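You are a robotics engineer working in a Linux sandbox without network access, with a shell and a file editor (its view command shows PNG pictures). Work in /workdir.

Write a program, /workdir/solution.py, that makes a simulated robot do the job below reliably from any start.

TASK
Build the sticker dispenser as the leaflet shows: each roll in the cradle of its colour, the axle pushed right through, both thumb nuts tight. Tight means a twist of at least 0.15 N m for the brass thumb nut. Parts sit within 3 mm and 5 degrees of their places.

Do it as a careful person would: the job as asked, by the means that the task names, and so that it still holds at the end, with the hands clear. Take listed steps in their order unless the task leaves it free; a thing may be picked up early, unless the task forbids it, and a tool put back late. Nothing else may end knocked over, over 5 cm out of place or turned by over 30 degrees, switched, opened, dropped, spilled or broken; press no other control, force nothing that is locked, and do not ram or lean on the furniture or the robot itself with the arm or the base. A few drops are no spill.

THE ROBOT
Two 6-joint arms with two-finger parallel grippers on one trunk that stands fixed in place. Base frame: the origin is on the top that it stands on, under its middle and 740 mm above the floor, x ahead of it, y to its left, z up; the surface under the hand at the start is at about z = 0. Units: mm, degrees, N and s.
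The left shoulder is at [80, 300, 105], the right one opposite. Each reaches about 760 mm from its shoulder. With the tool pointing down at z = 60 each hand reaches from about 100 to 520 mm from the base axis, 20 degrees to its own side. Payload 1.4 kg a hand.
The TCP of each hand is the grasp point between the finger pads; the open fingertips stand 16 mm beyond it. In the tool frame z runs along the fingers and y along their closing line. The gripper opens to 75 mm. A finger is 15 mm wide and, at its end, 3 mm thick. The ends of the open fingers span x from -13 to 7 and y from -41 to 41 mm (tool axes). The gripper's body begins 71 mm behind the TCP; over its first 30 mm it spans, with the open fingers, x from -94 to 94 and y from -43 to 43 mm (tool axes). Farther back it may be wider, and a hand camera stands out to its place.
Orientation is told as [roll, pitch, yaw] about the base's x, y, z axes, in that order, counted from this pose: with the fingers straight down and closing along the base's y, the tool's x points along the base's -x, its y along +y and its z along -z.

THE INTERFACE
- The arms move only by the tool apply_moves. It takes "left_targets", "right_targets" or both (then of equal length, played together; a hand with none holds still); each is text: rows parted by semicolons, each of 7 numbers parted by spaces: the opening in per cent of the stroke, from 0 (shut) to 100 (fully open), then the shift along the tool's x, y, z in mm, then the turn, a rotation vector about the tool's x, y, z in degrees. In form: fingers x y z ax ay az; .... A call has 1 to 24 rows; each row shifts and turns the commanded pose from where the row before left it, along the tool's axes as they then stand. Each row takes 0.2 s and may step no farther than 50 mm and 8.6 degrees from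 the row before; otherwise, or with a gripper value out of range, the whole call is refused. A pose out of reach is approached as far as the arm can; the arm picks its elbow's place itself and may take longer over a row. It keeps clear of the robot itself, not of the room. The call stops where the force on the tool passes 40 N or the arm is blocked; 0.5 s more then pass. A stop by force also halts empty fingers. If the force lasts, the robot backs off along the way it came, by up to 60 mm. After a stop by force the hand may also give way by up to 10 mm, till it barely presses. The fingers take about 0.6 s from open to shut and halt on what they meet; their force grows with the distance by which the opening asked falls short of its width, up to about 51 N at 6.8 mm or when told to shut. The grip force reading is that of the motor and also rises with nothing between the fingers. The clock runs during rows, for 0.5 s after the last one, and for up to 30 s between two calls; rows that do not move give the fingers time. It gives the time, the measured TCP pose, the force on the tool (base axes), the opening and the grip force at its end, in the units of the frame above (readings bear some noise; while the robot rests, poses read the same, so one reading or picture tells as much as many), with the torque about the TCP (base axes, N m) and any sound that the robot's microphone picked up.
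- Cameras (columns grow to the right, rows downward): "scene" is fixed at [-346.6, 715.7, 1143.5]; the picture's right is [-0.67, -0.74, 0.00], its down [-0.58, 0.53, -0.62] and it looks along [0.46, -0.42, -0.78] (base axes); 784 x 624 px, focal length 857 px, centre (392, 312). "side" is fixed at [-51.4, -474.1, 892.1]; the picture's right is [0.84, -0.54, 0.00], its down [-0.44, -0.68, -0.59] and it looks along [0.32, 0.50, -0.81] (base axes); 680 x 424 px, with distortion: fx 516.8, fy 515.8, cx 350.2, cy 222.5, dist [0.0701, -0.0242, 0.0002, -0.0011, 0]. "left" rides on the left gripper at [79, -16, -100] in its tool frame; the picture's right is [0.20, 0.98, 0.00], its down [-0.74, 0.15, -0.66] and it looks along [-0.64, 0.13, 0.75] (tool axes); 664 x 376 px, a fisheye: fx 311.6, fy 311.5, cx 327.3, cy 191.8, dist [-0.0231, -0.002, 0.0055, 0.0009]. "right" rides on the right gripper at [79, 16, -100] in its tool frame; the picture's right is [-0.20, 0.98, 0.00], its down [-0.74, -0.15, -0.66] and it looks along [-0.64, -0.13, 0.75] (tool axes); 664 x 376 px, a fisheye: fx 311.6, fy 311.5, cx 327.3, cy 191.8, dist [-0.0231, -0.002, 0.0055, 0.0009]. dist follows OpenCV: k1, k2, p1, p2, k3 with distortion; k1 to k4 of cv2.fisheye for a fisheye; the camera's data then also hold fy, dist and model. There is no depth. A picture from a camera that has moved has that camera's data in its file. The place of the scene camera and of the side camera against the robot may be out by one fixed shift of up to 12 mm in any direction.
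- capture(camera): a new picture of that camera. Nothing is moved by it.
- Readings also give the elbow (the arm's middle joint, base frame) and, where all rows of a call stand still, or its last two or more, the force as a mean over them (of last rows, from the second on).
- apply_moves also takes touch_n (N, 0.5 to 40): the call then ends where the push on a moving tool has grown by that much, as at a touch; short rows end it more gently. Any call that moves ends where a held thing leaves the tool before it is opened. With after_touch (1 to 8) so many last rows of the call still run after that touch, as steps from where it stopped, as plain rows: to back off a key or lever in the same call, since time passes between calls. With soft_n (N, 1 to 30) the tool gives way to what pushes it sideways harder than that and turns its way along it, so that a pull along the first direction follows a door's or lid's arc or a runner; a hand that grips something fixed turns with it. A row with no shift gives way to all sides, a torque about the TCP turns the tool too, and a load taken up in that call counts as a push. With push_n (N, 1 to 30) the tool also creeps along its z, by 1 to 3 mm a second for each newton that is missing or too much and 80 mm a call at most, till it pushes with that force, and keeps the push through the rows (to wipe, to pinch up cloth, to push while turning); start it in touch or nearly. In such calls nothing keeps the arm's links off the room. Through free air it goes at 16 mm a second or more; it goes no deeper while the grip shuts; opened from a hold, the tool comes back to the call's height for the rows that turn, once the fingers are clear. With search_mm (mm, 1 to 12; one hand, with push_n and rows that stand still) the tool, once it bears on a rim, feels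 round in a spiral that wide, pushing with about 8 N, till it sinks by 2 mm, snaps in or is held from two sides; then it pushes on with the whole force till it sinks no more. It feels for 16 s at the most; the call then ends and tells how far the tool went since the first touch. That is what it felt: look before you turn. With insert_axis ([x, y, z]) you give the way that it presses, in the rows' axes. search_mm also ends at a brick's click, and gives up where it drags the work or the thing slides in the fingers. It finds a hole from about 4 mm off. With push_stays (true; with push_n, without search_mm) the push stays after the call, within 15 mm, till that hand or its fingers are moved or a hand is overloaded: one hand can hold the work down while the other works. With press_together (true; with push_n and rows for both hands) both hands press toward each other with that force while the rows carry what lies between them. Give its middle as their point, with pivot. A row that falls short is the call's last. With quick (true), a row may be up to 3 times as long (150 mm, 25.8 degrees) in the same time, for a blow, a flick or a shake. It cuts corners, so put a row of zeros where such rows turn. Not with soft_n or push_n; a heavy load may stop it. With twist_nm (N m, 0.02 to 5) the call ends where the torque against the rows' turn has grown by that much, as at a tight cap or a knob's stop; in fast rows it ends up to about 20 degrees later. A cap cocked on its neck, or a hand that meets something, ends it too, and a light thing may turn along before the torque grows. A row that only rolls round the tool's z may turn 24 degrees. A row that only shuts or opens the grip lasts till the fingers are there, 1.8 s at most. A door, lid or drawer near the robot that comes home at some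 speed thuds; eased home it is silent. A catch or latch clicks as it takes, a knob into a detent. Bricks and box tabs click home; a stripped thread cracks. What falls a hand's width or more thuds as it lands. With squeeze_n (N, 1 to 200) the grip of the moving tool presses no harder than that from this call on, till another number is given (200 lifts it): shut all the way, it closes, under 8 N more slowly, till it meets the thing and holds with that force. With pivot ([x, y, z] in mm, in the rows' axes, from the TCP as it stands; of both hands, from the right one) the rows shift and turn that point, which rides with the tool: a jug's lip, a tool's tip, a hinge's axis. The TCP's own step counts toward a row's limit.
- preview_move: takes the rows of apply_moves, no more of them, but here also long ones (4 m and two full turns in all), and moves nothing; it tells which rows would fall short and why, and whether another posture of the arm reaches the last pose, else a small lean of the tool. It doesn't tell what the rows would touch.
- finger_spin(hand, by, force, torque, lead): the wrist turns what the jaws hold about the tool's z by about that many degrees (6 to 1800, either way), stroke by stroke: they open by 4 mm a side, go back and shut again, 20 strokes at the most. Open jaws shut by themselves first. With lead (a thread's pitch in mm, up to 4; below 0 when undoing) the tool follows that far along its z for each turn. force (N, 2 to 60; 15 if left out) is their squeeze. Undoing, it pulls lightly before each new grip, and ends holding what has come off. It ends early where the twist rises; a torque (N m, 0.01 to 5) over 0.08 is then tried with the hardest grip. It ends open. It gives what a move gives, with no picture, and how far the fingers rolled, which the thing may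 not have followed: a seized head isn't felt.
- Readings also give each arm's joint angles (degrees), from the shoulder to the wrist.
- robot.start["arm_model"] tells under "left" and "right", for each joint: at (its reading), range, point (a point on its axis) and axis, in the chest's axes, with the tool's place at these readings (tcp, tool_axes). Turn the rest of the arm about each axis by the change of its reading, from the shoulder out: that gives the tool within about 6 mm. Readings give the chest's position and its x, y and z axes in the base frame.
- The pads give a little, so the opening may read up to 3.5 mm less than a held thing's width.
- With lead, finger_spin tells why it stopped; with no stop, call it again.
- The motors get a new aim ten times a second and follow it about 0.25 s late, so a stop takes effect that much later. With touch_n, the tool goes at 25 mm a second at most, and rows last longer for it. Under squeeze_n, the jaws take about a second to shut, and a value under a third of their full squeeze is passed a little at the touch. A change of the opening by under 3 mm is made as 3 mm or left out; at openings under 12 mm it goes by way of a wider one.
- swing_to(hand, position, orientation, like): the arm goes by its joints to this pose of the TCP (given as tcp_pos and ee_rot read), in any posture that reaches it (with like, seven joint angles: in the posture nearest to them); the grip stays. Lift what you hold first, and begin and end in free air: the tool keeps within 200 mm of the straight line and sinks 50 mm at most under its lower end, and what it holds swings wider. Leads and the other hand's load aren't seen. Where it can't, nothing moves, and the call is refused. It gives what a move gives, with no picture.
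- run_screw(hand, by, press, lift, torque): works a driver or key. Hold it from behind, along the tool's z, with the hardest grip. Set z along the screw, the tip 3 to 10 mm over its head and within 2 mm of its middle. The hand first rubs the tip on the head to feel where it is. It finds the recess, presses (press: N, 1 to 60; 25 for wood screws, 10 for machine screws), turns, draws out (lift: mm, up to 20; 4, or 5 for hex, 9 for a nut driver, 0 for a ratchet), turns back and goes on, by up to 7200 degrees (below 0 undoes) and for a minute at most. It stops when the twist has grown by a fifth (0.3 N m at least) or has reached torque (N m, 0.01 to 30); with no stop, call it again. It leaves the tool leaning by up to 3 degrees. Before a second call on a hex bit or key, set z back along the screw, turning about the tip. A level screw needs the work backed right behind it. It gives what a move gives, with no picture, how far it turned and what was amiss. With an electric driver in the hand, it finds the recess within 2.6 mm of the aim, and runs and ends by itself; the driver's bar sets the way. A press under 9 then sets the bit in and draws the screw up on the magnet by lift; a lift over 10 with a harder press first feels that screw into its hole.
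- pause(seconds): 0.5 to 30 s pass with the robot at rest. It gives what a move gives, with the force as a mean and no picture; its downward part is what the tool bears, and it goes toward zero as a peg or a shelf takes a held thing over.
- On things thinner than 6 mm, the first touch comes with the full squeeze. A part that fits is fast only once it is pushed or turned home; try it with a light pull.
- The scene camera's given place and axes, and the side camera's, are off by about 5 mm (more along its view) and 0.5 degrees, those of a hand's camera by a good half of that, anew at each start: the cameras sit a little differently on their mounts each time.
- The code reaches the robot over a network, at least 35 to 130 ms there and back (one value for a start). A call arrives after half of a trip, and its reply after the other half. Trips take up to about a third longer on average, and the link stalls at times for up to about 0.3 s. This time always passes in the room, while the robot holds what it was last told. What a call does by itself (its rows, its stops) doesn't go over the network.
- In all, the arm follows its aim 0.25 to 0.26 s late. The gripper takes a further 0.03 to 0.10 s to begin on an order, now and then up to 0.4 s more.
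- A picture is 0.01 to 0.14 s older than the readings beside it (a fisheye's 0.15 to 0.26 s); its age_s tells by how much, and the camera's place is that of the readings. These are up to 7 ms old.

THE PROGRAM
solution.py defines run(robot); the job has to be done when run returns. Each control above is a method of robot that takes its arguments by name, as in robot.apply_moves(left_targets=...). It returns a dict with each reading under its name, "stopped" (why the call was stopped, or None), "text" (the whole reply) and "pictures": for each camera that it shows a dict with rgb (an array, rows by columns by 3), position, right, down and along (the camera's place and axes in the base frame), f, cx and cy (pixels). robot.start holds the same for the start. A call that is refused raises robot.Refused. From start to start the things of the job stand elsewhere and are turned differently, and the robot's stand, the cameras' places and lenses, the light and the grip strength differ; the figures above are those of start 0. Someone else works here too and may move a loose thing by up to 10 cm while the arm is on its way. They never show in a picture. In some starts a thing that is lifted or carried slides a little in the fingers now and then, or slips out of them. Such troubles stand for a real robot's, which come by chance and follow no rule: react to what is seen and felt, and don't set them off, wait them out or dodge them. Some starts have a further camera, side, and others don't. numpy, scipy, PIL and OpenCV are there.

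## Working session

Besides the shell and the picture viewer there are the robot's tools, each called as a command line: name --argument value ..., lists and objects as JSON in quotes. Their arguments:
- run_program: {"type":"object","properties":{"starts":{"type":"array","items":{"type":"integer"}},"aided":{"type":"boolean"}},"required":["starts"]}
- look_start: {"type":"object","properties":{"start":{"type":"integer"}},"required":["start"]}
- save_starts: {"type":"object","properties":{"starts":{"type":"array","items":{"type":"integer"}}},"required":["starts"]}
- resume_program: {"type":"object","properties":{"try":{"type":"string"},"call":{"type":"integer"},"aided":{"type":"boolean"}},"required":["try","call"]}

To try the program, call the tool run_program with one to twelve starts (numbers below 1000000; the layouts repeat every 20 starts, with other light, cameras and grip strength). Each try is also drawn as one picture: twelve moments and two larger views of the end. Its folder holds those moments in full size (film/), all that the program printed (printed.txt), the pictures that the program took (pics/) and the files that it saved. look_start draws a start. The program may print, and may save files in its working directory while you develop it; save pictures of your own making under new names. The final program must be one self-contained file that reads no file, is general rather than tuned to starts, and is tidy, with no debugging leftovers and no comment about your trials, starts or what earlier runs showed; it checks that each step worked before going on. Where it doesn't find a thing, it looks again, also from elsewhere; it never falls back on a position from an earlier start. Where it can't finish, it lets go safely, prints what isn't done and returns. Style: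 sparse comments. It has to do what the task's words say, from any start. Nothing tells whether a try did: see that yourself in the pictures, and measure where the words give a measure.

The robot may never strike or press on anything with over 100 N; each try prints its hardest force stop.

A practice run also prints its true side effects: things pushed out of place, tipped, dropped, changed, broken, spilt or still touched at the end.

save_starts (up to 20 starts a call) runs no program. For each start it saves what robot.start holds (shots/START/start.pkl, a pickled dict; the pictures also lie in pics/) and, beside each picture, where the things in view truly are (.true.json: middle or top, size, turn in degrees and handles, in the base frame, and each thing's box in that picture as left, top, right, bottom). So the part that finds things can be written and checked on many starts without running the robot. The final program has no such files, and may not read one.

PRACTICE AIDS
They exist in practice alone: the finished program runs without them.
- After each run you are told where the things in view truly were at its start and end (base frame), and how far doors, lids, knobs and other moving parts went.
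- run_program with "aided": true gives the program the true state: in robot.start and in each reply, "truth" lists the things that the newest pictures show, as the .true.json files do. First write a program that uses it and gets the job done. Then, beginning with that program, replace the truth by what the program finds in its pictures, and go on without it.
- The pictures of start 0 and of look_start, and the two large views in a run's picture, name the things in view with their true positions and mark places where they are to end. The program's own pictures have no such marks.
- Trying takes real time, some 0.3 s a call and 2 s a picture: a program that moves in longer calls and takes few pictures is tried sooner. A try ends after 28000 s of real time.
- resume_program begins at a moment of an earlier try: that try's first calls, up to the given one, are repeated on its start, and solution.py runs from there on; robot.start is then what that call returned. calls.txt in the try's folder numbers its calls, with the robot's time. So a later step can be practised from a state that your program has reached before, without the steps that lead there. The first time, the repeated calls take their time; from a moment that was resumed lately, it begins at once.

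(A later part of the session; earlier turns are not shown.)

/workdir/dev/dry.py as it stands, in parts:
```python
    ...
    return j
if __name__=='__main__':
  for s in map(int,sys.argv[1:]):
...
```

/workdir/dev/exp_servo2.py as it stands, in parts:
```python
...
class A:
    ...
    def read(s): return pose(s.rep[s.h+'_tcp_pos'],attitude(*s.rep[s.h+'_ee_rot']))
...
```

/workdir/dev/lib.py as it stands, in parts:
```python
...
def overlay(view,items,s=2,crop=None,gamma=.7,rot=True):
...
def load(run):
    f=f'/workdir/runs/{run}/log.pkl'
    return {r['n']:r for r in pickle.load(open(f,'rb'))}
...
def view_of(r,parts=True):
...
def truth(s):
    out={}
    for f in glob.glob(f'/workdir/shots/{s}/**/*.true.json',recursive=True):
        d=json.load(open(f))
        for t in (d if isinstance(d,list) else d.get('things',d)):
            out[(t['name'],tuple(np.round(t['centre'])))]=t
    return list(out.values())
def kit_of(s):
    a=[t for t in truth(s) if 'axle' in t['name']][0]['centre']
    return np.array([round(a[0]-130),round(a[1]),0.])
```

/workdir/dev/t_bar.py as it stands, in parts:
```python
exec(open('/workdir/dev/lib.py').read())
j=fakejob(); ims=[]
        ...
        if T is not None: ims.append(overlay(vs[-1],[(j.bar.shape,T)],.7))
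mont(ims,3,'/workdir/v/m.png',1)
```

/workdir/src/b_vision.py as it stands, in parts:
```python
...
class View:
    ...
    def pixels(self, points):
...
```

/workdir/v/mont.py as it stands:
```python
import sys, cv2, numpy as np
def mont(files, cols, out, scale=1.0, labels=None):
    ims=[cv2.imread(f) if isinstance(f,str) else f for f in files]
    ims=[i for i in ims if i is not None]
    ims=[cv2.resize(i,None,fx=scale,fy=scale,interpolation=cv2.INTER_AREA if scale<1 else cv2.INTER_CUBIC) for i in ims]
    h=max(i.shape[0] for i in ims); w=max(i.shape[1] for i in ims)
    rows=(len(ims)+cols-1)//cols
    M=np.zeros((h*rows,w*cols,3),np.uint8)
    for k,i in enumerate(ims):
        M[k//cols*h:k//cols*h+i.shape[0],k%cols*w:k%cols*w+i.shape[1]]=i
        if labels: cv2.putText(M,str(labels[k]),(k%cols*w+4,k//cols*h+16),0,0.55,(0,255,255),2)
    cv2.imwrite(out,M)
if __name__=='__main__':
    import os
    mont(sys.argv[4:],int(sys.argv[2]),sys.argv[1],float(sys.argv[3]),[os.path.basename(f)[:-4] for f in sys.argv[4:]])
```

```bash
cd /workdir; cat src/z_dev.py | head -160; grep -n "thumb nut" runs/027_start65/printed.txt | cut -c1-200 | head -90
```

```text
# ---- dev instrumentation (not in the final file)
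import pickle, time, traceback, sys
np.set_printoptions(precision=2, suppress=True, linewidth=200)
LOG, CALLS = [], []
STATE = dict(n=0, job=None)
def _t():
    j = STATE['job']
    return max(a.reply['time_s'] for a in j.arms) if j else 0
def _items(job, view):
    return [(p.name, type(p).__name__, T) for p in job.parts for shape, T, m in view.blockers if shape is p.shape]
def wrap(cls, name, after):
    f = getattr(cls, name)
    def g(self, *a, **k):
        r = f(self, *a, **k)
        after(self, r, *a, **k)
        return r
    setattr(cls, name, g)
def _snap(job, v, arm):
    STATE['job'] = job; STATE['n'] += 1; v.n = STATE['n']; v.T0 = v.tool; job.last = v
    v.rec = dict(n=v.n, side=arm.side, rgb=v.raw, lens=v.lens, T=v.T, tool=v.tool, width=arm.width, q=arm.q, items=_items(job, v), fits=[], t=_t(), mount=arm.mount,
                 partner=(job.other(arm).T, job.other(arm).width), balance=v.balance)
    v.rec['call'] = job.robot.n
    if not LOG and BOOT: v.rec.update(boot=STATE['boot'], arms=BOOT['arms'])
    LOG.append(v.rec)
_vi = View.__init__
def _vinit(self, picture):
    _vi(self, picture); self.raw = picture['rgb']
View.__init__ = _vinit
wrap(Scene, 'snap', _snap)
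def _loc(job, f, v, arm, guess=None):
    v.rec.update(board=job.board, T=v.T, tool=v.tool, items=_items(job, v), mount=arm.mount, balance=v.balance)
    print(f'[{_t():.0f}] pic {v.n} {arm.side} kit {f.share:.2f}/{f.count:.0f}', gap(v.T0, v.tool), '' if v.located else 'NOT LOCATED')
wrap(Scene, 'localise', _loc)
wrap(Belief, 'unsettle', lambda b, r, *a: print('  BASE SLID', a))
wrap(Belief, 'loosen', lambda b, r, *a: print('  LOOSEN', a))
wrap(Scene, 'calibrate_camera', lambda j, f, arm, v: print('  mount', arm.side, f'{f.share:.2f}', arm.mount[:3, 3]))
_align = align
def align(views, shape, *a, **k):
    STATE['fit'] = _align(views, shape, *a, **k); return STATE['fit']
_fh = Job.fit_held
def _held(job, arm, views):
    p = arm.part; h0 = arm.hold; T = _fh(job, arm, views)
    f = _align(views, p.shape, T, (.05,) * 6, None, (2,))
    for v in views: v.rec['fits'].append((p.name, type(p).__name__, T))
    print(f'  held {p.name} {f.share:.2f}/{f.count:.0f} v{len(views)}', 'sure' if arm.sure else 'UNSURE', 'at', gap(p.nearest_twin(p.goal, T), T).round(1), 'hold', arm.hold[:3, 3].round(1), 'chg', gap(h0, arm.hold)[[0, 2, 4]].round(1))
    return T
Job.fit_held = _held
def _refit(job, ok, p, views, *a, **k):
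    f = STATE['fit']
    for v in views: v.rec['fits'].append((p.name, type(p).__name__, p.T if ok else f.T))
    print(f'  refit {p.name} {"ok" if ok else "FAILED"} {rating(p, views, f, True):.2f} n{f.count:.0f}', *((p.T[:3, 3].round(1), 'off %.1f mm %.1f deg' % p.off(p.T, p.goal)) if ok else ()))
wrap(Job, 'refit', _refit)
_detect = detect
def detect(p, views, *a):
    t = time.process_time(); m, T = _detect(p, views, *a)
    print(f'  detect {p.name} {m:.2f}', [v.n for v in views], *((T[:3, 3].round(1), 'y', T[:3, 1], 'z', T[:3, 2]) if T is not None else ()), f'{time.process_time() - t:.0f}s')
    return m, T
_gauge = Job.gauge
def _g(job, p, views):
    ok = _gauge(job, p, views); f = _align(views, p.shape, p.T if ok else p.goal, (.05,) * 6, None, (2,))
    for v in views: v.rec['fits'].append((p.name, type(p).__name__, f.T))
    print(f'  gauge {p.name} {"ok" if ok else "FAILED"} {f.share:.2f}/{f.count:.0f}', gap(p.goal, f.T).round(1)); return ok
Job.gauge = _g
_pinch = Job.pinch
def _p(job, p):
    print('PINCH', p.name); _pinch(job, p)
Job.pinch = _p
wrap(Arm, 'preview', lambda a, t, qs: 'short' in t and print('    preview', a.side, len(qs), t[:160].replace('\n', ' ')))
wrap(Job, 'study', lambda j, ok, p, T, *a: print('  study', p.name, ok, p.T[:3, 3] if ok else ''))
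wrap(Job, 'watch', lambda j, ok, *a: print('  watch', ok))
_note = Arm.note
def _n(self, reply):
    _note(self, reply)
    heard = [l for l in reply.get('text', '').split('\n') if l and not l.startswith(('left_', 'right_', 'chest', 'time_s', 'left joints allow', 'right joints allow', 'stops so far', 'head pan'))]
    if reply.get('stopped') or heard: print('    REPLY', reply.get('stopped'), heard)
    if hasattr(self, 'command'): CALLS.append(dict(side=self.side, t=reply['time_s'], cmd=joints(self.side, self.command), q=self.q, gap=gap(self.command, self.reading), droop=self.droop.copy(), heading=self.heading.copy(), part=self.part and self.part.name, F=reply[self.side + '_contact_force'], ja=reply[self.side + '_joint angles'], by=sys._getframe(3).f_code.co_name))
Arm.note = _n
_shake = Arm.shake
def _sh(self, T, *a, **k):
    b = gap(T, self.T); r = _shake(self, T, *a, **k); print('    shake', b.round(1), '->', gap(T, self.T).round(1)); return r
Arm.shake = _sh
wrap(Arm, 'line', lambda s, r, T, *a, **k: print('    line err', gap(T, s.T).round(1), 'F', s.reply[s.side + '_contact_force']))
wrap(Arm, 'set_opening', lambda s, r, w, **k: print('    opening', w, '->', s.width, s.reply[s.side + '_grasp_force']))
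wrap(Scene, 'travel', lambda j, r, arm, q, *a, **k: print(f'  [{arm.reply["time_s"]:.0f}] travel', arm.side, q.round(0), 'err', gap(j.belief.frames(arm.side, q)[-1], arm.T).round(1)))
_plan = plan
def plan(scene, part, *a, **k):
    t = time.process_time(); m = _plan(scene, part, *a, **k)
    print('PLAN', part.name, m.arm.side, f'cost {m.cost:.1f}', 'final' if m.final else f'via {m.end[:3, 3]}', 'w', m.grip.width, 'z', (m.start @ m.grip.T)[:3, 2], (m.end @ m.grip.T)[:3, 2], f'{time.process_time() - t:.1f}s')
    return m
_run = run
SKIP = ()
_install = Job.install
def _inst(self, part):
    if not any(k in part.name for k in SKIP): _install(self, part)
Job.install = _inst
_review = Job.review
def _rev(self, parts):
    _review(self, parts); print('REVIEW wrong:', [p.name for p in parts if not p.home()]); truth(self, 'review')
Job.review = _rev
_strain = Job.strain
def _st(arm, poses, idle):
    r = _strain(arm, poses, idle); print('STRAIN', arm.side, f'z {poses[0][2, 3] - 14:.1f} idle {idle:.2f} most {r:.2f} turned {norm(gap(poses[0], arm.T)[3:]):.0f}'); return r
Job.strain = staticmethod(_st)
wrap(Arm, 'drive', lambda s, r, qs, **k: k.get('twist_nm') and print('WIND', s.side, r, f'z {s.T[2, 3] - 14:.1f}', s.reply[s.side + '_wrist_torque'][2]))
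BOOT, CALL0, experiment = None, 0, None
class Proxy:
    def __init__(self, robot): self._r, self.n, self.start, self.Refused = robot, CALL0, dict(robot.start), robot.Refused
    def __getattr__(self, name):
        f = getattr(self._r, name)
        def g(**k):
            self.n += 1
            return f(**k)
        return g
def truth(job, label=''):
    if not job.robot.start.get('truth'): return
    r = job.robot.capture(camera='scene')
    things = sorted(r['truth'], key=lambda t: t['centre'][1])
    o = (inv(job.belief.base()) @ job.board)[:2, 3]
    o = [min(v, key=lambda a: abs(a - c)) for v, c in zip(((280, 330), range(-70, 181, 50)), o)]
    print('TRUTH', label, o)
    for kind, unit_ in (('plate', 0), ('roll', 16.5), ('axle', 0)):
        print('   ', kind, *[f"{t['centre'][0] - o[0]:.0f},{(t['centre'][1] - o[1] - unit_ + 16.5) % 33 - 16.5:.1f},{t['centre'][2]:.0f}/{t.get('tilt')}" for t in things if kind in t['name']], sep='  ')
_survey = Job.survey
def _sv(self):
    if not BOOT: return _survey(self)
    b = self.belief; b.kit, b.x, b.P, self.board = BOOT['kit'], BOOT['x'], BOOT['P'], BOOT['board']
    STATE['job'] = self; STATE['boot'] = (b.kit, b.x.copy(), b.P.copy())
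    for arm in self.arms:
        arm.mount, arm.balance = BOOT['arms'][arm.side]['mount'], BOOT['arms'][arm.side]['balance']
    for p in self.parts:
        if p.name in BOOT['parts']: self.record(p, BOOT['parts'][p.name])
    if experiment:
        experiment(self); raise Trouble('experiment over')
Job.survey = _sv
def run(robot):
    t = time.time()
    robot = Proxy(robot)
    if BOOT:
        robot.start['pictures'] = {s: {**a['lens'], 'rgb': np.zeros((376, 664, 3), 'u1')} for s, a in BOOT['arms'].items()}
    try:
        _run(robot)
        print('END', f'{_t():.0f}')
    except Exception:
        traceback.print_exc(file=sys.stdout)
    finally:
        j = STATE['job']
        if j: print('kit', inv(j.belief.base())[:3, 3])
        print(f'real {time.time() - t:.0f}s cpu {time.process_time():.0f}s pics {STATE["n"]}')
        for r in LOG: r['rgb'] = cv2.imencode('.png', r['rgb'])[1]
        pickle.dump(LOG, open('log.pkl', 'wb')); pickle.dump(CALLS, open('calls.pkl', 'wb'))
        print(' ' * 3000)
59:PLAN thumb nut 1 left cost 0.4 final w 22 z [-0.01  0.02 -1.  ] [ 0.  0. -1.] 0.1s
64:  refit thumb nut 1 ok 0.83 n77 [-100.2 -259.9   18. ] off 377.1 mm 1.1 deg
70:  held thumb nut 1 0.55/27 v1 sure at [-1.1 -0.8 25.7  0.4 -0.3  0. ] hold [-0.   0.1 12.5] chg [-0.  -0.8  0.3]
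75:  held thumb nut 1 0.63/31 v1 sure at [ 0.4  0.4 12.3  0.2 -0.2  0. ] hold [ 0.3  0.1 12.2] chg [ 0.3 -0.4  0.2]
78:  held thumb nut 1 0.65/32 v1 sure at [-1.2  0.9  6.9  0.4  0.1  0. ] hold [ 0.5  0.1 11.8] chg [ 0.2 -0.3  0.1]
82:  refit thumb nut 1 FAILED 0.26 n28
85:  study thumb nut 1 True [-67.3  117.55  54.76]
88:  refit thumb nut 1 ok 0.81 n77 [-67.5 118.   54.8] off 8.7 mm 49.0 deg
95:  refit thumb nut 1 FAILED 0.05 n8
96:Trying again: the thumb nut 1 is not on its stud.
102:  study thumb nut 1 True [-55.81 109.99  54.11]
106:PLAN thumb nut 1 left cost 1.5 via [  40.  -180.    23.2] w 22 z [ 0.4  -0.18 -0.9 ] [-0.17 -0.38 -0.91] 0.4s
109:  refit thumb nut 1 ok 0.50 n46 [-56.1 110.1  54.5] off 8.7 mm 76.5 deg
116:  held thumb nut 1 0.86/42 v1 sure at [ 100.9 -293.3   -4.4    7.   -45.5    0.1] hold [-0.7 -0.1 14.9] chg [ -0.3   1.3 -12.4]
121:  held thumb nut 1 0.81/40 v1 sure at [ 100.1 -293.7  -16.3    0.4  -35.6   -0. ] hold [-0.9 -0.1 15.3] chg [-0.2  0.3 -0.5]
124:  held thumb nut 1 0.93/46 v1 sure at [ 100.2 -293.3  -26.1    0.   -35.4   -0. ] hold [-0.9 -0.1 15.3] chg [-0.   0.  -0.3]
127:  held thumb nut 1 0.89/44 v1 sure at [ 103.  -293.8  -26.    -0.2  -35.1    0. ] hold [-0.9 -0.1 15.3] chg [ 0.  -0.  -0.1]
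131:  refit thumb nut 1 FAILED 0.28 n30
135:  study thumb nut 1 True [  47.64 -179.72   17.6 ]
136:PLAN thumb nut 1 left cost 0.4 final w 22 z [-0.01 -0.02 -1.  ] [ 0.  0. -1.] 0.1s
140:  refit thumb nut 1 ok 0.72 n67 [  47.6 -180.1   17.8] off 315.5 mm 0.6 deg
147:  held thumb nut 1 0.57/29 v1 sure at [-1.2 -0.7 25.4 -0.5 -0.1 -0. ] hold [-0.2  0.  10.3] chg [-0.  -0.3 -0.6]
152:  held thumb nut 1 0.76/40 v1 sure at [-0.3  2.1 12.2 -0.8 -0.3  0. ] hold [ 1.9  0.  10.3] chg [ 2.1  0.  -0.8]
155:  held thumb nut 1 0.78/41 v1 sure at [ 0.5  0.7 12.5 -0.3 -0.1  0. ] hold [ 1.9  0.  10.2] chg [-0.  -0.1 -0.4]
159:  held thumb nut 1 0.76/40 v1 sure at [-0.3 -0.3 13.2 -0.2  0.  -0. ] hold [ 1.9 -0.  10.2] chg [ 0.  0. -0.]
162:  held thumb nut 1 0.71/37 v1 sure at [ 0.3 -0.4  1.3  0.1  0.1  0. ] hold [ 1.9  0.  10.1] chg [ 0.  -0.1 -0. ]
165:  held thumb nut 1 0.71/37 v1 sure at [ 0.1 -0.1  2.4  0.  -0.   0. ] hold [ 2.   0.  10.1] chg [ 0.1 -0.1  0. ]
170:  held thumb nut 1 0.77/40 v1 sure at [ 0.4 -0.5 12.6 -0.1 -0.   0. ] hold [ 1.9  0.  10.2] chg [-0.1  0.1 -0.1]
173:  held thumb nut 1 0.61/23 v1 sure at [-0.4  0.1 -0.3  0.2  0.4 -0. ] hold [ 1.9  0.  10.1] chg [ 0.  -0.1  0.1]
176:  held thumb nut 1 0.63/33 v1 sure at [-0.1 -0.3  0.9  0.   0.2  0. ] hold [ 2.   0.  10.1] chg [ 0. -0. -0.]
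182:  held thumb nut 1 0.66/35 v2 sure at [ 1.1 -1.1 12.4 -0.2 -0.   0. ] hold [ 1.9  0.  10.2] chg [-0.1  0.1 -0.1]
189:  held thumb nut 1 0.74/38 v2 sure at [-0.5 -0.2 12.  -0.   0.2 -0. ] hold [ 1.9  0.  10.2] chg [-0.  -0.  -0.1]
193:  held thumb nut 1 0.70/35 v2 sure at [-0.8 -0.2  1.9  0.   0.2 -0. ] hold [ 1.9  0.  10.2] chg [-0.  0.  0.]
197:  held thumb nut 1 0.72/36 v2 sure at [-0.5  0.3  1.4  0.1  0.2 -0. ] hold [ 1.9  0.  10.2] chg [-0. -0. -0.]
205:  held thumb nut 1 0.75/39 v2 sure at [-0.3  0.1 11.5  0.   0.1 -0. ] hold [ 1.9 -0.  10.2] chg [0.  0.  0.1]
209:  held thumb nut 1 0.70/35 v2 sure at [-0.5  0.2  1.2 -0.  -0.  -0. ] hold [ 1.9  0.  10.2] chg [-0. -0. -0.]
213:  held thumb nut 1 0.74/39 v2 sure at [ 0.5 -0.2  2.2  0.1  0.2  0. ] hold [ 1.9  0.  10.2] chg [ 0.  -0.   0.1]
218:  held thumb nut 1 0.79/41 v2 sure at [-0.5  0.1 13.  -0.1  0.   0. ] hold [ 1.9  0.  10.1] chg [ 0.  -0.1 -0.1]
222:  held thumb nut 1 0.76/40 v2 sure at [-0.  -0.6  2.2  0.2  0.3 -0. ] hold [ 2.   0.  10.1] chg [ 0.  -0.   0.1]
226:  held thumb nut 1 0.78/41 v2 sure at [ 0.2 -0.4  2.5  0.2  0.3 -0. ] hold [ 2.   0.  10.1] chg [ 0.  -0.   0.1]
228:Trying again: the thumb nut 1 does not sit down.
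232:  held thumb nut 1 0.62/32 v1 sure at [ 1.9 -0.7 33.  -0.1 -0.1 -0. ] hold [ 2.3 -0.  10.9] chg [ 0.3  0.8 -0.1]
236:  held thumb nut 1 0.77/40 v1 sure at [-51.5 -32.8  -8.8   0.5   0.6  -0. ] hold [ 2.  -0.  11.4] chg [-0.3  0.5 -0.1]
239:  held thumb nut 1 0.70/37 v1 sure at [-51.3 -34.  -20.7   0.5   0.5  -0. ] hold [ 1.9 -0.  11.5] chg [-0.1  0.2 -0. ]
242:  held thumb nut 1 0.71/37 v1 sure at [-51.6 -33.1 -30.9   0.6   0.4  -0. ] hold [ 1.9 -0.  11.5] chg [ 0. -0.  0.]
245:  held thumb nut 1 0.70/36 v1 sure at [-51.  -33.1 -30.7   0.5  -0.2  -0. ] hold [ 1.9 -0.  11.5] chg [ 0.  -0.   0.1]
249:  refit thumb nut 1 ok 0.67 n64 [-113.    80.8   18.7] off 68.2 mm 0.4 deg
253:PLAN thumb nut 1 left cost 0.5 final w 22 z [ 0.    0.01 -1.  ] [ 0.  0. -1.] 0.1s
256:  refit thumb nut 1 ok 0.74 n69 [-113.3   80.6   18.6] off 68.5 mm 0.5 deg
262:  held thumb nut 1 0.66/34 v1 sure at [ 0.1 -0.1 22.8  0.1  0.1 -0. ] hold [-1.2  0.  10.1] chg [ 0.  0. -0.]
268:  held thumb nut 1 0.60/31 v1 sure at [-0.8 -0.2 11.7  0.   0.3  0. ] hold [-1.2  0.  10.1] chg [-0.   0.  -0.1]
273:  held thumb nut 1 0.65/33 v1 sure at [ 0.2 -0.2 12.5 -0.1 -0.   0. ] hold [-1.3  0.  10.2] chg [-0.   0.  -0.1]
276:  held thumb nut 1 0.73/37 v1 sure at [-0.5 -0.   2.5  0.   0.2  0. ] hold [-1.2  0.  10.1] chg [ 0. -0. -0.]
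279:  held thumb nut 1 0.77/39 v1 sure at [-0.  -0.3  2.6 -0.1  0.  -0. ] hold [-1.2  0.  10.1] chg [ 0. -0. -0.]
283:  held thumb nut 1 0.65/33 v1 sure at [-0.3  0.2 12.2 -0.  -0.3  0. ] hold [-1.2  0.  10.1] chg [-0.  0.  0.]
286:  held thumb nut 1 0.65/33 v1 sure at [-0.4  0.1  0.9  0.2  0.3  0. ] hold [-1.2  0.  10.1] chg [-0.  -0.  -0.1]
289:  held thumb nut 1 0.75/38 v1 sure at [ 0.3 -0.8  2.6  0.  -0.1 -0. ] hold [-1.2  0.  10.1] chg [ 0.  -0.  -0.1]
296:  held thumb nut 1 0.77/63 v2 sure at [ 1.3 -0.9 14.1  0.1 -0.4 -0. ] hold [-0.9  0.   9.7] chg [ 0.3 -0.4  0.3]
304:  held thumb nut 1 0.74/60 v2 sure at [-0.4  0.3 12.4  0.3  0.1  0. ] hold [-0.8 -0.   9.6] chg [ 0.1 -0.2  0.1]
308:  held thumb nut 1 0.75/56 v2 sure at [-0.3 -0.5  1.3  0.   0.1  0. ] hold [-1.  -0.   9.8] chg [-0.2  0.3 -0.1]
312:  held thumb nut 1 0.70/53 v2 sure at [-0.4 -0.3  1.4  0.1  0.1  0. ] hold [-0.9  0.   9.7] chg [ 0.1 -0.1  0.1]
319:  held thumb nut 1 0.68/59 v2 sure at [ 0.1 -0.2 12.6  0.  -0.  -0. ] hold [-0.8  0.   9.6] chg [ 0.1 -0.1  0. ]
323:  held thumb nut 1 0.71/53 v2 sure at [-0.4 -0.   1.1  0.1  0.1 -0. ] hold [-0.8 -0.   9.6] chg [-0.  0.  0.]
327:  held thumb nut 1 0.75/58 v2 sure at [ 0.1 -0.3  2.1  0.1 -0.   0. ] hold [-0.8  0.   9.7] chg [-0.   0.1  0.1]
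332:  held thumb nut 1 0.68/59 v2 sure at [-0.  -0.4 12.4  0.1  0.2 -0. ] hold [-0.8 -0.   9.6] chg [ 0.1 -0.1  0. ]
336:  held thumb nut 1 0.79/61 v2 sure at [-0.  -0.5  2.6 -0.1 -0.4 -0. ] hold [-0.8  0.   9.5] chg [ 0. -0. -0.]
340:  held thumb nut 1 0.78/59 v2 sure at [-0.2 -0.7  2.2  0.4  0.1  0. ] hold [-0.9  0.   9.6] chg [-0.1  0.1 -0.1]
342:Trying again: the thumb nut 1 does not sit down.
348:  held thumb nut 1 0.69/35 v1 sure at [ 0.9 -1.  34.1  0.1 -0.2 -0. ] hold [-1.  -0.   9.9] chg [-0.2  0.3 -0.2]
351:  held thumb nut 1 0.69/35 v1 sure at [-52.4 -32.6  -9.5   0.1   0.5   0. ] hold [-1.2 -0.  10.1] chg [-0.2  0.2 -0.1]
354:  held thumb nut 1 0.59/30 v1 sure at [-50.5 -33.4 -21.2   0.2   0.6   0. ] hold [-1.2 -0.  10.1] chg [0.  0.  0.1]
357:  held thumb nut 1 0.53/27 v1 sure at [-50.7 -33.7 -31.1   0.2   0.8   0. ] hold [-1.2 -0.1 10.1] chg [-0. -0. -0.]
361:  refit thumb nut 1 ok 0.74 n69 [-113.2   80.4   18.4] off 68.6 mm 0.6 deg
365:PLAN thumb nut 1 left cost 1.5 final w 22 z [-0.01  0.   -1.  ] [ 0.  0. -1.] 0.3s
368:  refit thumb nut 1 ok 0.74 n70 [-113.1   80.2   18.5] off 68.6 mm 0.5 deg
374:  held thumb nut 1 0.61/31 v1 sure at [ 1.  -0.3 22.6  0.7  0.3 -0. ] hold [-1.1  0.   9.9] chg [ 0.  -0.1  0.4]
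377:  held thumb nut 1 0.69/33 v1 sure at [-0.5  0.7 10.1 -0.   0.2 -0. ] hold [-0.3  0.  10.6] chg [ 0.8  0.6 -0.4]
382:  held thumb nut 1 0.69/33 v1 sure at [-0.4  0.2 10.9 -0.1  0.4 -0. ] hold [-0.2  0.  10.4] chg [ 0.1 -0.1 -0.2]
385:  held thumb nut 1 0.67/24 v1 sure at [ 0.5 -0.   0.4 -0.2  0.2 -0. ] hold [-0.2  0.  10.4] chg [ 0.  -0.1 -0.1]
388:  held thumb nut 1 0.71/34 v1 sure at [ 0.1 -0.4  1.5  0.2  0.1 -0. ] hold [-0.1  0.  10.3] chg [ 0.  -0.1  0.1]
394:  held thumb nut 1 0.69/33 v1 sure at [ 0.4  0.2 12.8  0.1  0.1  0. ] hold [-0.1  0.  10.3] chg [ 0.  0. -0.]
397:  held thumb nut 1 0.73/35 v1 sure at [ 0.3  0.2  2.3 -0.   0.2  0. ] hold [-0.1  0.  10.3] chg [ 0. -0. -0.]
400:  held thumb nut 1 0.74/35 v1 sure at [ 0.7  0.2  1.6 -0.   0.1 -0. ] hold [-0.1  0.  10.3] chg [ 0. -0. -0.]
407:  held thumb nut 1 0.70/38 v2 sure at [ 3.   0.1 12.6 -0.1 -0.2 -0. ] hold [ 0.3 -0.   9.8] chg [ 0.4 -0.5  0.1]
414:  held thumb nut 1 0.71/37 v2 sure at [-0.4  0.6 11.4  0.1  0.2  0. ] hold [ 0.4 -0.   9.7] chg [ 0.1 -0.1  0.1]
419:  held thumb nut 1 0.72/39 v2 sure at [ 0.3  0.3 12.2  0.   0.3 -0. ] hold [ 0.4 -0.1  9.7] chg [0.  0.  0.1]
423:  held thumb nut 1 0.75/38 v2 sure at [-0.6  0.1  1.2 -0.2 -0.   0. ] hold [ 0.1 -0.  10. ] chg [-0.2  0.3 -0.2]
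427:  held thumb nut 1 0.76/39 v2 sure at [-0.2  0.1  1.4  0.   0.  -0. ] hold [-0.  -0.  10.2] chg [-0.2  0.2 -0.1]
435:  held thumb nut 1 0.69/37 v2 sure at [ 0.  -0.3 12.6  0.1 -0.1 -0. ] hold [ 0.2 -0.  10. ] chg [ 0.2 -0.2  0.1]
439:  held thumb nut 1 0.74/38 v2 sure at [-0.2 -0.2  1.9  0.2  0.3 -0. ] hold [ 0.1 -0.  10. ] chg [-0. -0.  0.]
```

```bash
cd /workdir; cat dev/lib.py; grep -nE "PLAN thumb|refit thumb|study thumb|Trying|STRAIN|pic [0-9]+" runs/027_start65/printed.txt | awk '/PLAN|refit|study|Trying|STRAIN/{print prev " || " $0} /pic/{prev=$3" "$4}' | cut -c1-170 | head -60
```

```text
import sys,os,glob,pickle,json,time
sys.path.insert(0,'/workdir/v')
from mont import mont
for f in sorted(glob.glob('/workdir/src/[a-y]_*.py')):
    exec(compile(open(f).read(),f,'exec'))
np.set_printoptions(precision=2,suppress=True,linewidth=170)
KIT=BASE.beside(BOARD,np.eye(4))
def rpy(r,p,y): return Rotation.from_euler('xyz',[r,p,y],degrees=True).as_matrix()@np.diag([-1.,1,-1])
def overlay(view,items,s=2,crop=None,gamma=.7,rot=True):
    im=(255*(np.clip(view.rgb,0,255)/255)**gamma).astype('u1')[...,::-1]
    x0,y0,x1,y1=crop or (0,0,im.shape[1],im.shape[0])
    x0=max(0,int(x0));y0=max(0,int(y0));x1=int(x1);y1=int(y1)
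    im=cv2.resize(np.ascontiguousarray(im[y0:y1,x0:x1]),None,fx=s,fy=s,interpolation=cv2.INTER_CUBIC)
    cols=[(0,255,0),(255,255,0),(0,0,255),(255,0,255)]
    for shape,T in items:
        idx,look=view.outline(shape,T)
        for (u,v),l in zip(view.pixels(act(T,shape.points[idx])),look):
            cv2.circle(im,(int(((u-x0+.5)*s-.5)*16),int(((v-y0+.5)*s-.5)*16)),12 if s<3 else 20,cols[l],-1,cv2.LINE_AA,4)
    return cv2.rotate(im,cv2.ROTATE_180) if rot and view.fisheye else im
def planeview(view,O,U,V,ur,vr,s,gamma=.6,step=10):
    us=np.arange(ur[0],ur[1],np.sign(ur[1]-ur[0])/s);vs=np.arange(vr[0],vr[1],np.sign(vr[1]-vr[0])/s)
    Pp=np.array(O,float)+us[None,:,None]*U+vs[:,None,None]*V
    uv=view.pixels(Pp).astype('f4')
    im=cv2.remap(view.rgb,uv,None,cv2.INTER_CUBIC)
    im=np.ascontiguousarray((255*(np.clip(im,0,255)/255)**gamma).astype('u1')[...,::-1])
    for u in range(-1000,1000,step):
        if min(ur)<u<max(ur):
            c=int(abs(u-ur[0])*s); cv2.putText(im,str(u),(c-10,12),0,.35,(0,255,255))
            for v in range(-1000,1000,step):
                if min(vr)<v<max(vr): cv2.circle(im,(c,int(abs(v-vr[0])*s)),1,(0,255,255),-1)
    for v in range(-1000,1000,step):
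        if min(vr)<v<max(vr): cv2.putText(im,str(v),(0,int(abs(v-vr[0])*s)+4),0,.35,(0,255,255))
    return im
def tcp(r,h): return pose(r[h+'_tcp_pos'],rpy(*r[h+'_ee_rot']))
def start(s): return pickle.load(open(f'/workdir/shots/{s}/start.pkl','rb'))
SHAPES=dict(Plate=PLATE,Roll=ROLL,Axle=AXLE,Bar=BAR,Nut=NUT)
def load(run):
    f=f'/workdir/runs/{run}/log.pkl'
    return {r['n']:r for r in pickle.load(open(f,'rb'))}
class _R: pass
def fakejob(s=1):
    r=_R(); r.start=start(s); r.Refused=RuntimeError
    return Job(r)
_J={}
def view_of(r,parts=True):
    if not _J: _J['j']=fakejob()
    j=_J['j']; arm=j.arms[r['side']=='right']
    v=View({**r['lens'],'rgb':cv2.imdecode(r['rgb'],1)})
    v.T=r['T']; v.tool=r['tool']; v.balance=r['balance']; v.located=True; v.n=r['n']
    v.board=r.get("board",np.eye(4)); v.blockers=[(BASE,np.eye(4),-0.2),(BOARD,v.board,-0.2),(ROOM,v.board,0.)]+[(s,T,1.2) for s,T in arm.solids(v.tool,r['width'])]
    v.blockers+=[(s,T,3.) for s,T in j.other(arm).solids(*r['partner'])]
    v.items={n:(copy.copy(SHAPES[k]),T) for n,k,T in r['items']}
    if parts: v.blockers+=[(s,T,0.7) for s,T in v.items.values()]
    return v
def show(r,s=2,crop=None,kit=True,marks=True):
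    v=view_of(r)
    items=[(BASE.beside(BOARD,v.board),np.eye(4))] if kit else []
    fits={n:(v.items[n][0] if n in v.items else SHAPES[k],T) for n,k,T in r['fits']}
    items+=list({**v.items,**fits}.values())
    im=overlay(v,items if marks else [],s,crop)
    cv2.putText(im,f"{r['n']} {r['side']}",(5,20),0,.7,(0,255,255),2)
    return im

def truth(s):
    out={}
    for f in glob.glob(f'/workdir/shots/{s}/**/*.true.json',recursive=True):
        d=json.load(open(f))
        for t in (d if isinstance(d,list) else d.get('things',d)):
            out[(t['name'],tuple(np.round(t['centre'])))]=t
    return list(out.values())
def kit_of(s):
    a=[t for t in truth(s) if 'axle' in t['name']][0]['centre']
    return np.array([round(a[0]-130),round(a[1]),0.])
19 left || 59:PLAN thumb nut 1 left cost 0.4 final w 22 z [-0.01  0.02 -1.  ] [ 0.  0. -1.] 0.1s
20 left || 64:  refit thumb nut 1 ok 0.83 n77 [-100.2 -259.9   18. ] off 377.1 mm 1.1 deg
24 left || 82:  refit thumb nut 1 FAILED 0.26 n28
26 left || 85:  study thumb nut 1 True [-67.3  117.55  54.76]
27 left || 88:  refit thumb nut 1 ok 0.81 n77 [-67.5 118.   54.8] off 8.7 mm 49.0 deg
28 left || 95:  refit thumb nut 1 FAILED 0.05 n8
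28 left || 96:Trying again: the thumb nut 1 is not on its stud.
30 left || 102:  study thumb nut 1 True [-55.81 109.99  54.11]
30 left || 106:PLAN thumb nut 1 left cost 1.5 via [  40.  -180.    23.2] w 22 z [ 0.4  -0.18 -0.9 ] [-0.17 -0.38 -0.91] 0.4s
31 left || 109:  refit thumb nut 1 ok 0.50 n46 [-56.1 110.1  54.5] off 8.7 mm 76.5 deg
36 left || 131:  refit thumb nut 1 FAILED 0.28 n30
38 right || 135:  study thumb nut 1 True [  47.64 -179.72   17.6 ]
38 right || 136:PLAN thumb nut 1 left cost 0.4 final w 22 z [-0.01 -0.02 -1.  ] [ 0.  0. -1.] 0.1s
39 left || 140:  refit thumb nut 1 ok 0.72 n67 [  47.6 -180.1   17.8] off 315.5 mm 0.6 deg
69 right || 228:Trying again: the thumb nut 1 does not sit down.
75 left || 249:  refit thumb nut 1 ok 0.67 n64 [-113.    80.8   18.7] off 68.2 mm 0.4 deg
75 left || 253:PLAN thumb nut 1 left cost 0.5 final w 22 z [ 0.    0.01 -1.  ] [ 0.  0. -1.] 0.1s
76 left || 256:  refit thumb nut 1 ok 0.74 n69 [-113.3   80.6   18.6] off 68.5 mm 0.5 deg
105 right || 342:Trying again: the thumb nut 1 does not sit down.
110 left || 361:  refit thumb nut 1 ok 0.74 n69 [-113.2   80.4   18.4] off 68.6 mm 0.6 deg
110 left || 365:PLAN thumb nut 1 left cost 1.5 final w 22 z [-0.01  0.   -1.  ] [ 0.  0. -1.] 0.3s
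111 left || 368:  refit thumb nut 1 ok 0.74 n70 [-113.1   80.2   18.5] off 68.6 mm 0.5 deg
142 right || 460:Trying again: the thumb nut 1 does not sit down.
148 left || 480:  refit thumb nut 1 ok 0.71 n67 [-112.7   81.8   17.8] off 67.9 mm 0.4 deg
148 left || 484:PLAN thumb nut 1 left cost 1.8 final w 22 z [-0.01  0.   -1.  ] [ 0.  0. -1.] 0.2s
149 left || 487:  refit thumb nut 1 ok 0.74 n70 [-112.6   82.    17.8] off 67.7 mm 0.3 deg
185 right || 593:Trying again: the thumb nut 1 does not sit down.
193 left || 622:  refit thumb nut 1 ok 0.70 n66 [-112.4    1.1   18.1] off 127.6 mm 0.1 deg
193 left || 626:PLAN thumb nut 1 left cost 1.9 final w 22 z [ 0.  0. -1.] [ 0.  0. -1.] 0.2s
194 left || 629:  refit thumb nut 1 ok 0.71 n67 [-112.3    0.7   18. ] off 127.9 mm 0.2 deg
194 left || 635:Trying again: the thumb nut 1 slipped out.
196 left || 641:  study thumb nut 1 False 
199 left || 646:  study thumb nut 1 True [-85.35 -21.54  23.54]
199 left || 647:PLAN thumb nut 1 left cost 4.7 final w 22 z [ 0.57  0.23 -0.79] [-0.04 -0.17 -0.98] 0.5s
200 left || 650:  refit thumb nut 1 ok 0.65 n62 [-85.5 -21.3  23.6] off 139.7 mm 47.0 deg
204 left || 669:  refit thumb nut 1 ok 0.74 n70 [-62.  113.7  54.7] off 5.3 mm 0.1 deg
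218 left || 730:STRAIN left z 48.9 idle 0.10 most 0.34 turned 12
219 left || 735:STRAIN left z 49.0 idle 0.10 most 0.45 turned 12
```

```bash
cd /workdir; cat > dev/nutcrops.py <<'EOF'
import sys
exec(open('/workdir/dev/lib.py').read())
def crop(r, name=None, s=6, half=38):
    v=view_of(r)
    fits=[T for n,k,T in r['fits'] if k=='Nut'] or [T for n,k,T in r['items'] if k=='Nut']
    T=fits[-1]
    u,w=v.pixels(T[:3,3])
    im=overlay(v,[],s,(u-half,w-half,u+half,w+half),gamma=.8)
    im=cv2.resize(im,(2*half*s,2*half*s))
    cv2.putText(im,f"{r['n']}",(5,20),0,.7,(0,255,255),2)
    return im
if __name__=='__main__':
    ims=[]
    for a in sys.argv[1:]:
        run,ns=a.split(':'); L=load(run)
        ims+=[crop(L[int(n)],s=4,half=45) for n in ns.split(',')]
    cols=4
    while len(ims)%cols: ims.append(ims[0]*0)
    cv2.imwrite('/workdir/v/m.png',np.vstack([np.hstack(ims[i:i+cols]) for i in range(0,len(ims),cols)]))
EOF
export OMP_NUM_THREADS=1; python dev/nutcrops.py 027_start65:20,21,27,31,32,39,40,76,111,200,201,204
```

```text
(no output)
```

View /workdir/v/m.png

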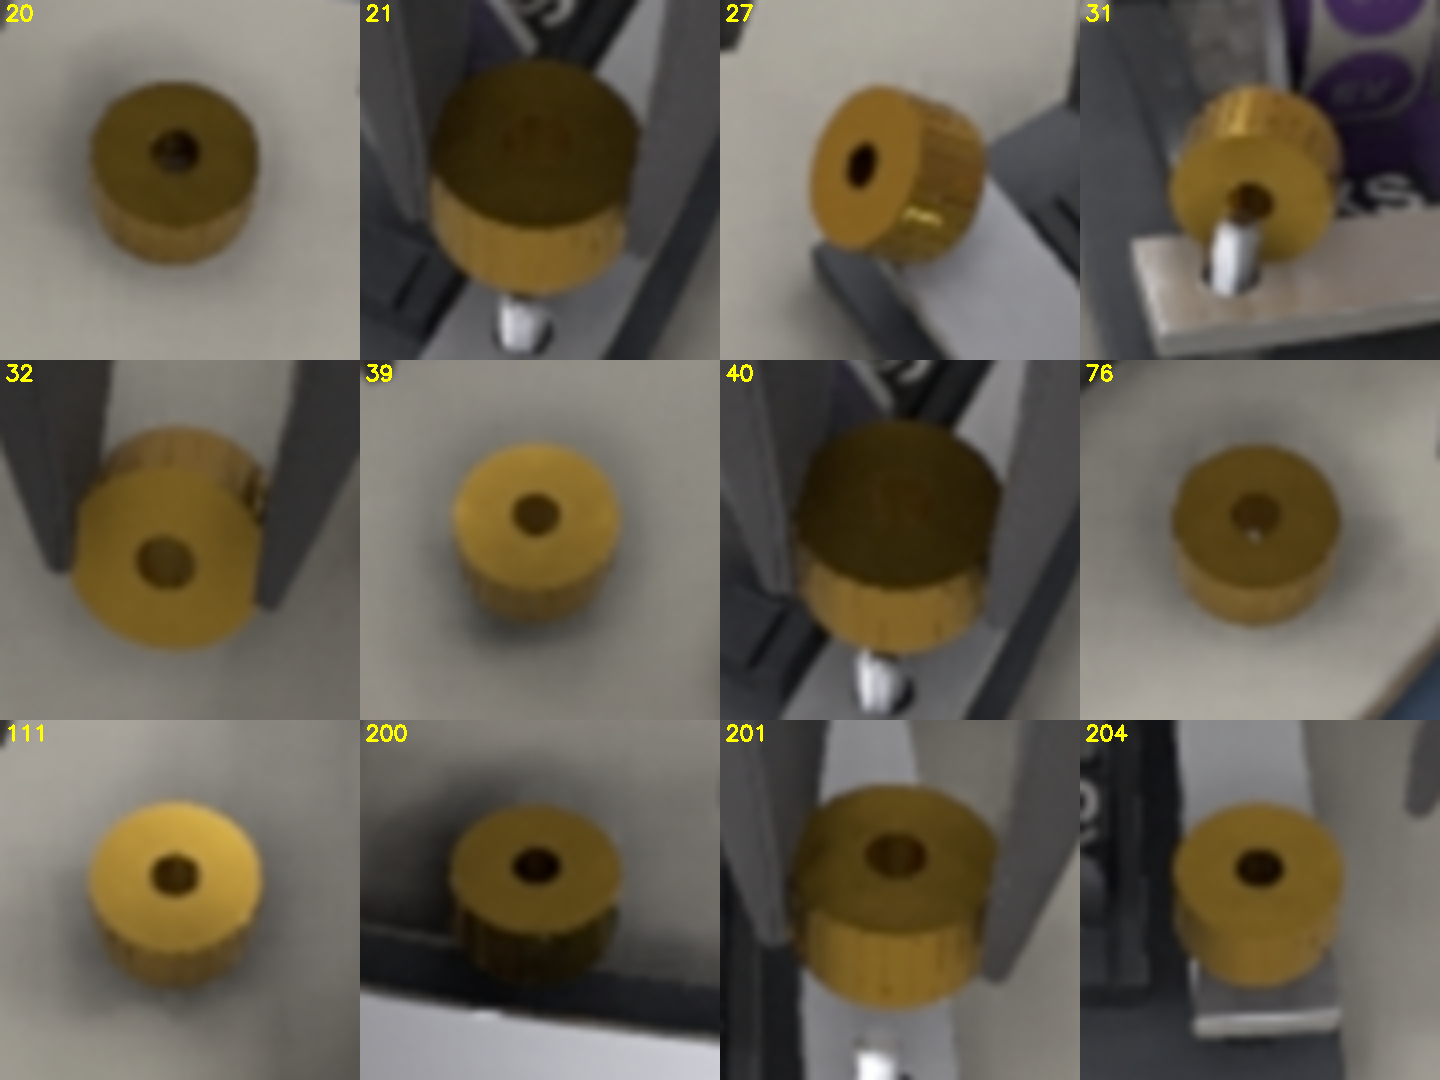

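```bash
cd /workdir; ls runs/026_start80 runs/027_start65; python - <<'EOF'
exec(open('/workdir/dev/lib.py').read())
for s in range(20):
    try: t=truth(s)
    except Exception as e: print(s,e); continue
    k=kit_of(s)
    for x in t:
        if 'nut' in x['name']: print(s,{a:b for a,b in x.items() if a not in('box',)}, np.array(x['centre'])-k)
EOF
```

```text
runs/026_start80:
calls.pkl
calls.txt
film
film.png
log.pkl
pics
printed.txt
solution.py

runs/027_start65:
calls.pkl
calls.txt
film
film.png
log.pkl
pics
printed.txt
solution.py
0 {'name': 'brass thumb nut', 'centre': [147.0, -176.0, 18.0], 'size': [22.0, 22.0, 12.0], 'yaw': -84.0, 'tilt': 0, 'foot_top_z': [12.0, 24.0]} [-133. -256.   18.]
1 {'name': 'brass thumb nut', 'centre': [230.0, -180.0, 18.0], 'size': [22.0, 22.0, 12.0], 'yaw': -90.0, 'tilt': 0, 'foot_top_z': [12.0, 24.0]} [-100. -260.   18.]
2 {'name': 'brass thumb nut', 'centre': [230.0, -230.0, 18.0], 'size': [22.0, 22.0, 12.0], 'yaw': -90.0, 'tilt': 0, 'foot_top_z': [12.0, 24.0]} [-100. -260.   18.]
3 {'name': 'brass thumb nut', 'centre': [129.0, -175.0, 11.0], 'size': [22.0, 22.0, 12.0], 'yaw': -118.0, 'tilt': 43, 'foot_top_z': [-3.0, 26.0]} [-151. -255.   11.]
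4 {'name': 'brass thumb nut', 'centre': [176.0, -127.0, 6.0], 'size': [22.0, 22.0, 12.0], 'yaw': 29.0, 'tilt': 0, 'foot_top_z': [0.0, 12.0]} [-154. -257.    6.]
5 {'name': 'brass thumb nut', 'centre': [230.0, -130.0, 18.0], 'size': [22.0, 22.0, 12.0], 'yaw': -90.0, 'tilt': 0, 'foot_top_z': [12.0, 24.0]} [-100. -260.   18.]
6 {'name': 'brass thumb nut', 'centre': [246.0, -281.0, 18.0], 'size': [22.0, 22.0, 12.0], 'yaw': 36.0, 'tilt': 0, 'foot_top_z': [12.0, 24.0]} [ -84. -261.   18.]
7 {'name': 'brass thumb nut', 'centre': [230.0, -230.0, 18.0], 'size': [22.0, 22.0, 12.0], 'yaw': -90.0, 'tilt': 0, 'foot_top_z': [12.0, 24.0]} [-100. -260.   18.]
8 {'name': 'brass thumb nut', 'centre': [230.0, -80.0, 18.0], 'size': [22.0, 22.0, 12.0], 'yaw': -90.0, 'tilt': 0, 'foot_top_z': [12.0, 24.0]} [-100. -260.   18.]
9 {'name': 'brass thumb nut', 'centre': [230.0, -230.0, 18.0], 'size': [22.0, 22.0, 12.0], 'yaw': -90.0, 'tilt': 0, 'foot_top_z': [12.0, 24.0]} [-100. -260.   18.]
10 {'name': 'brass thumb nut', 'centre': [230.0, -230.0, 18.0], 'size': [22.0, 22.0, 12.0], 'yaw': -90.0, 'tilt': 0, 'foot_top_z': [12.0, 24.0]} [-100. -260.   18.]
11 {'name': 'brass thumb nut', 'centre': [230.0, -230.0, 18.0], 'size': [22.0, 22.0, 12.0], 'yaw': -90.0, 'tilt': 0, 'foot_top_z': [12.0, 24.0]} [-100. -260.   18.]
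12 {'name': 'brass thumb nut', 'centre': [230.0, -80.0, 18.0], 'size': [22.0, 22.0, 12.0], 'yaw': -90.0, 'tilt': 0, 'foot_top_z': [12.0, 24.0]} [-100. -260.   18.]
13 {'name': 'brass thumb nut', 'centre': [180.0, -130.0, 18.0], 'size': [22.0, 22.0, 12.0], 'yaw': -90.0, 'tilt': 0, 'foot_top_z': [12.0, 24.0]} [-100. -260.   18.]
14 {'name': 'brass thumb nut', 'centre': [230.0, -230.0, 18.0], 'size': [22.0, 22.0, 12.0], 'yaw': -90.0, 'tilt': 0, 'foot_top_z': [12.0, 24.0]} [-100. -260.   18.]
15 {'name': 'brass thumb nut', 'centre': [125.0, -227.0, 6.0], 'size': [22.0, 22.0, 12.0], 'yaw': 174.0, 'tilt': 0, 'foot_top_z': [0.0, 12.0]} [-155. -257.    6.]
16 {'name': 'brass thumb nut', 'centre': [230.0, -330.0, 18.0], 'size': [22.0, 22.0, 12.0], 'yaw': -90.0, 'tilt': 0, 'foot_top_z': [12.0, 24.0]} [-100. -260.   18.]
17 {'name': 'brass thumb nut', 'centre': [230.0, -230.0, 18.0], 'size': [22.0, 22.0, 12.0], 'yaw': -90.0, 'tilt': 0, 'foot_top_z': [12.0, 24.0]} [-100. -260.   18.]
18 {'name': 'brass thumb nut', 'centre': [230.0, -280.0, 18.0], 'size': [22.0, 22.0, 12.0], 'yaw': -90.0, 'tilt': 0, 'foot_top_z': [12.0, 24.0]} [-100. -260.   18.]
19 {'name': 'brass thumb nut', 'centre': [230.0, -180.0, 18.0], 'size': [22.0, 22.0, 12.0], 'yaw': -90.0, 'tilt': 0, 'foot_top_z': [12.0, 24.0]} [-100. -260.   18.]
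```

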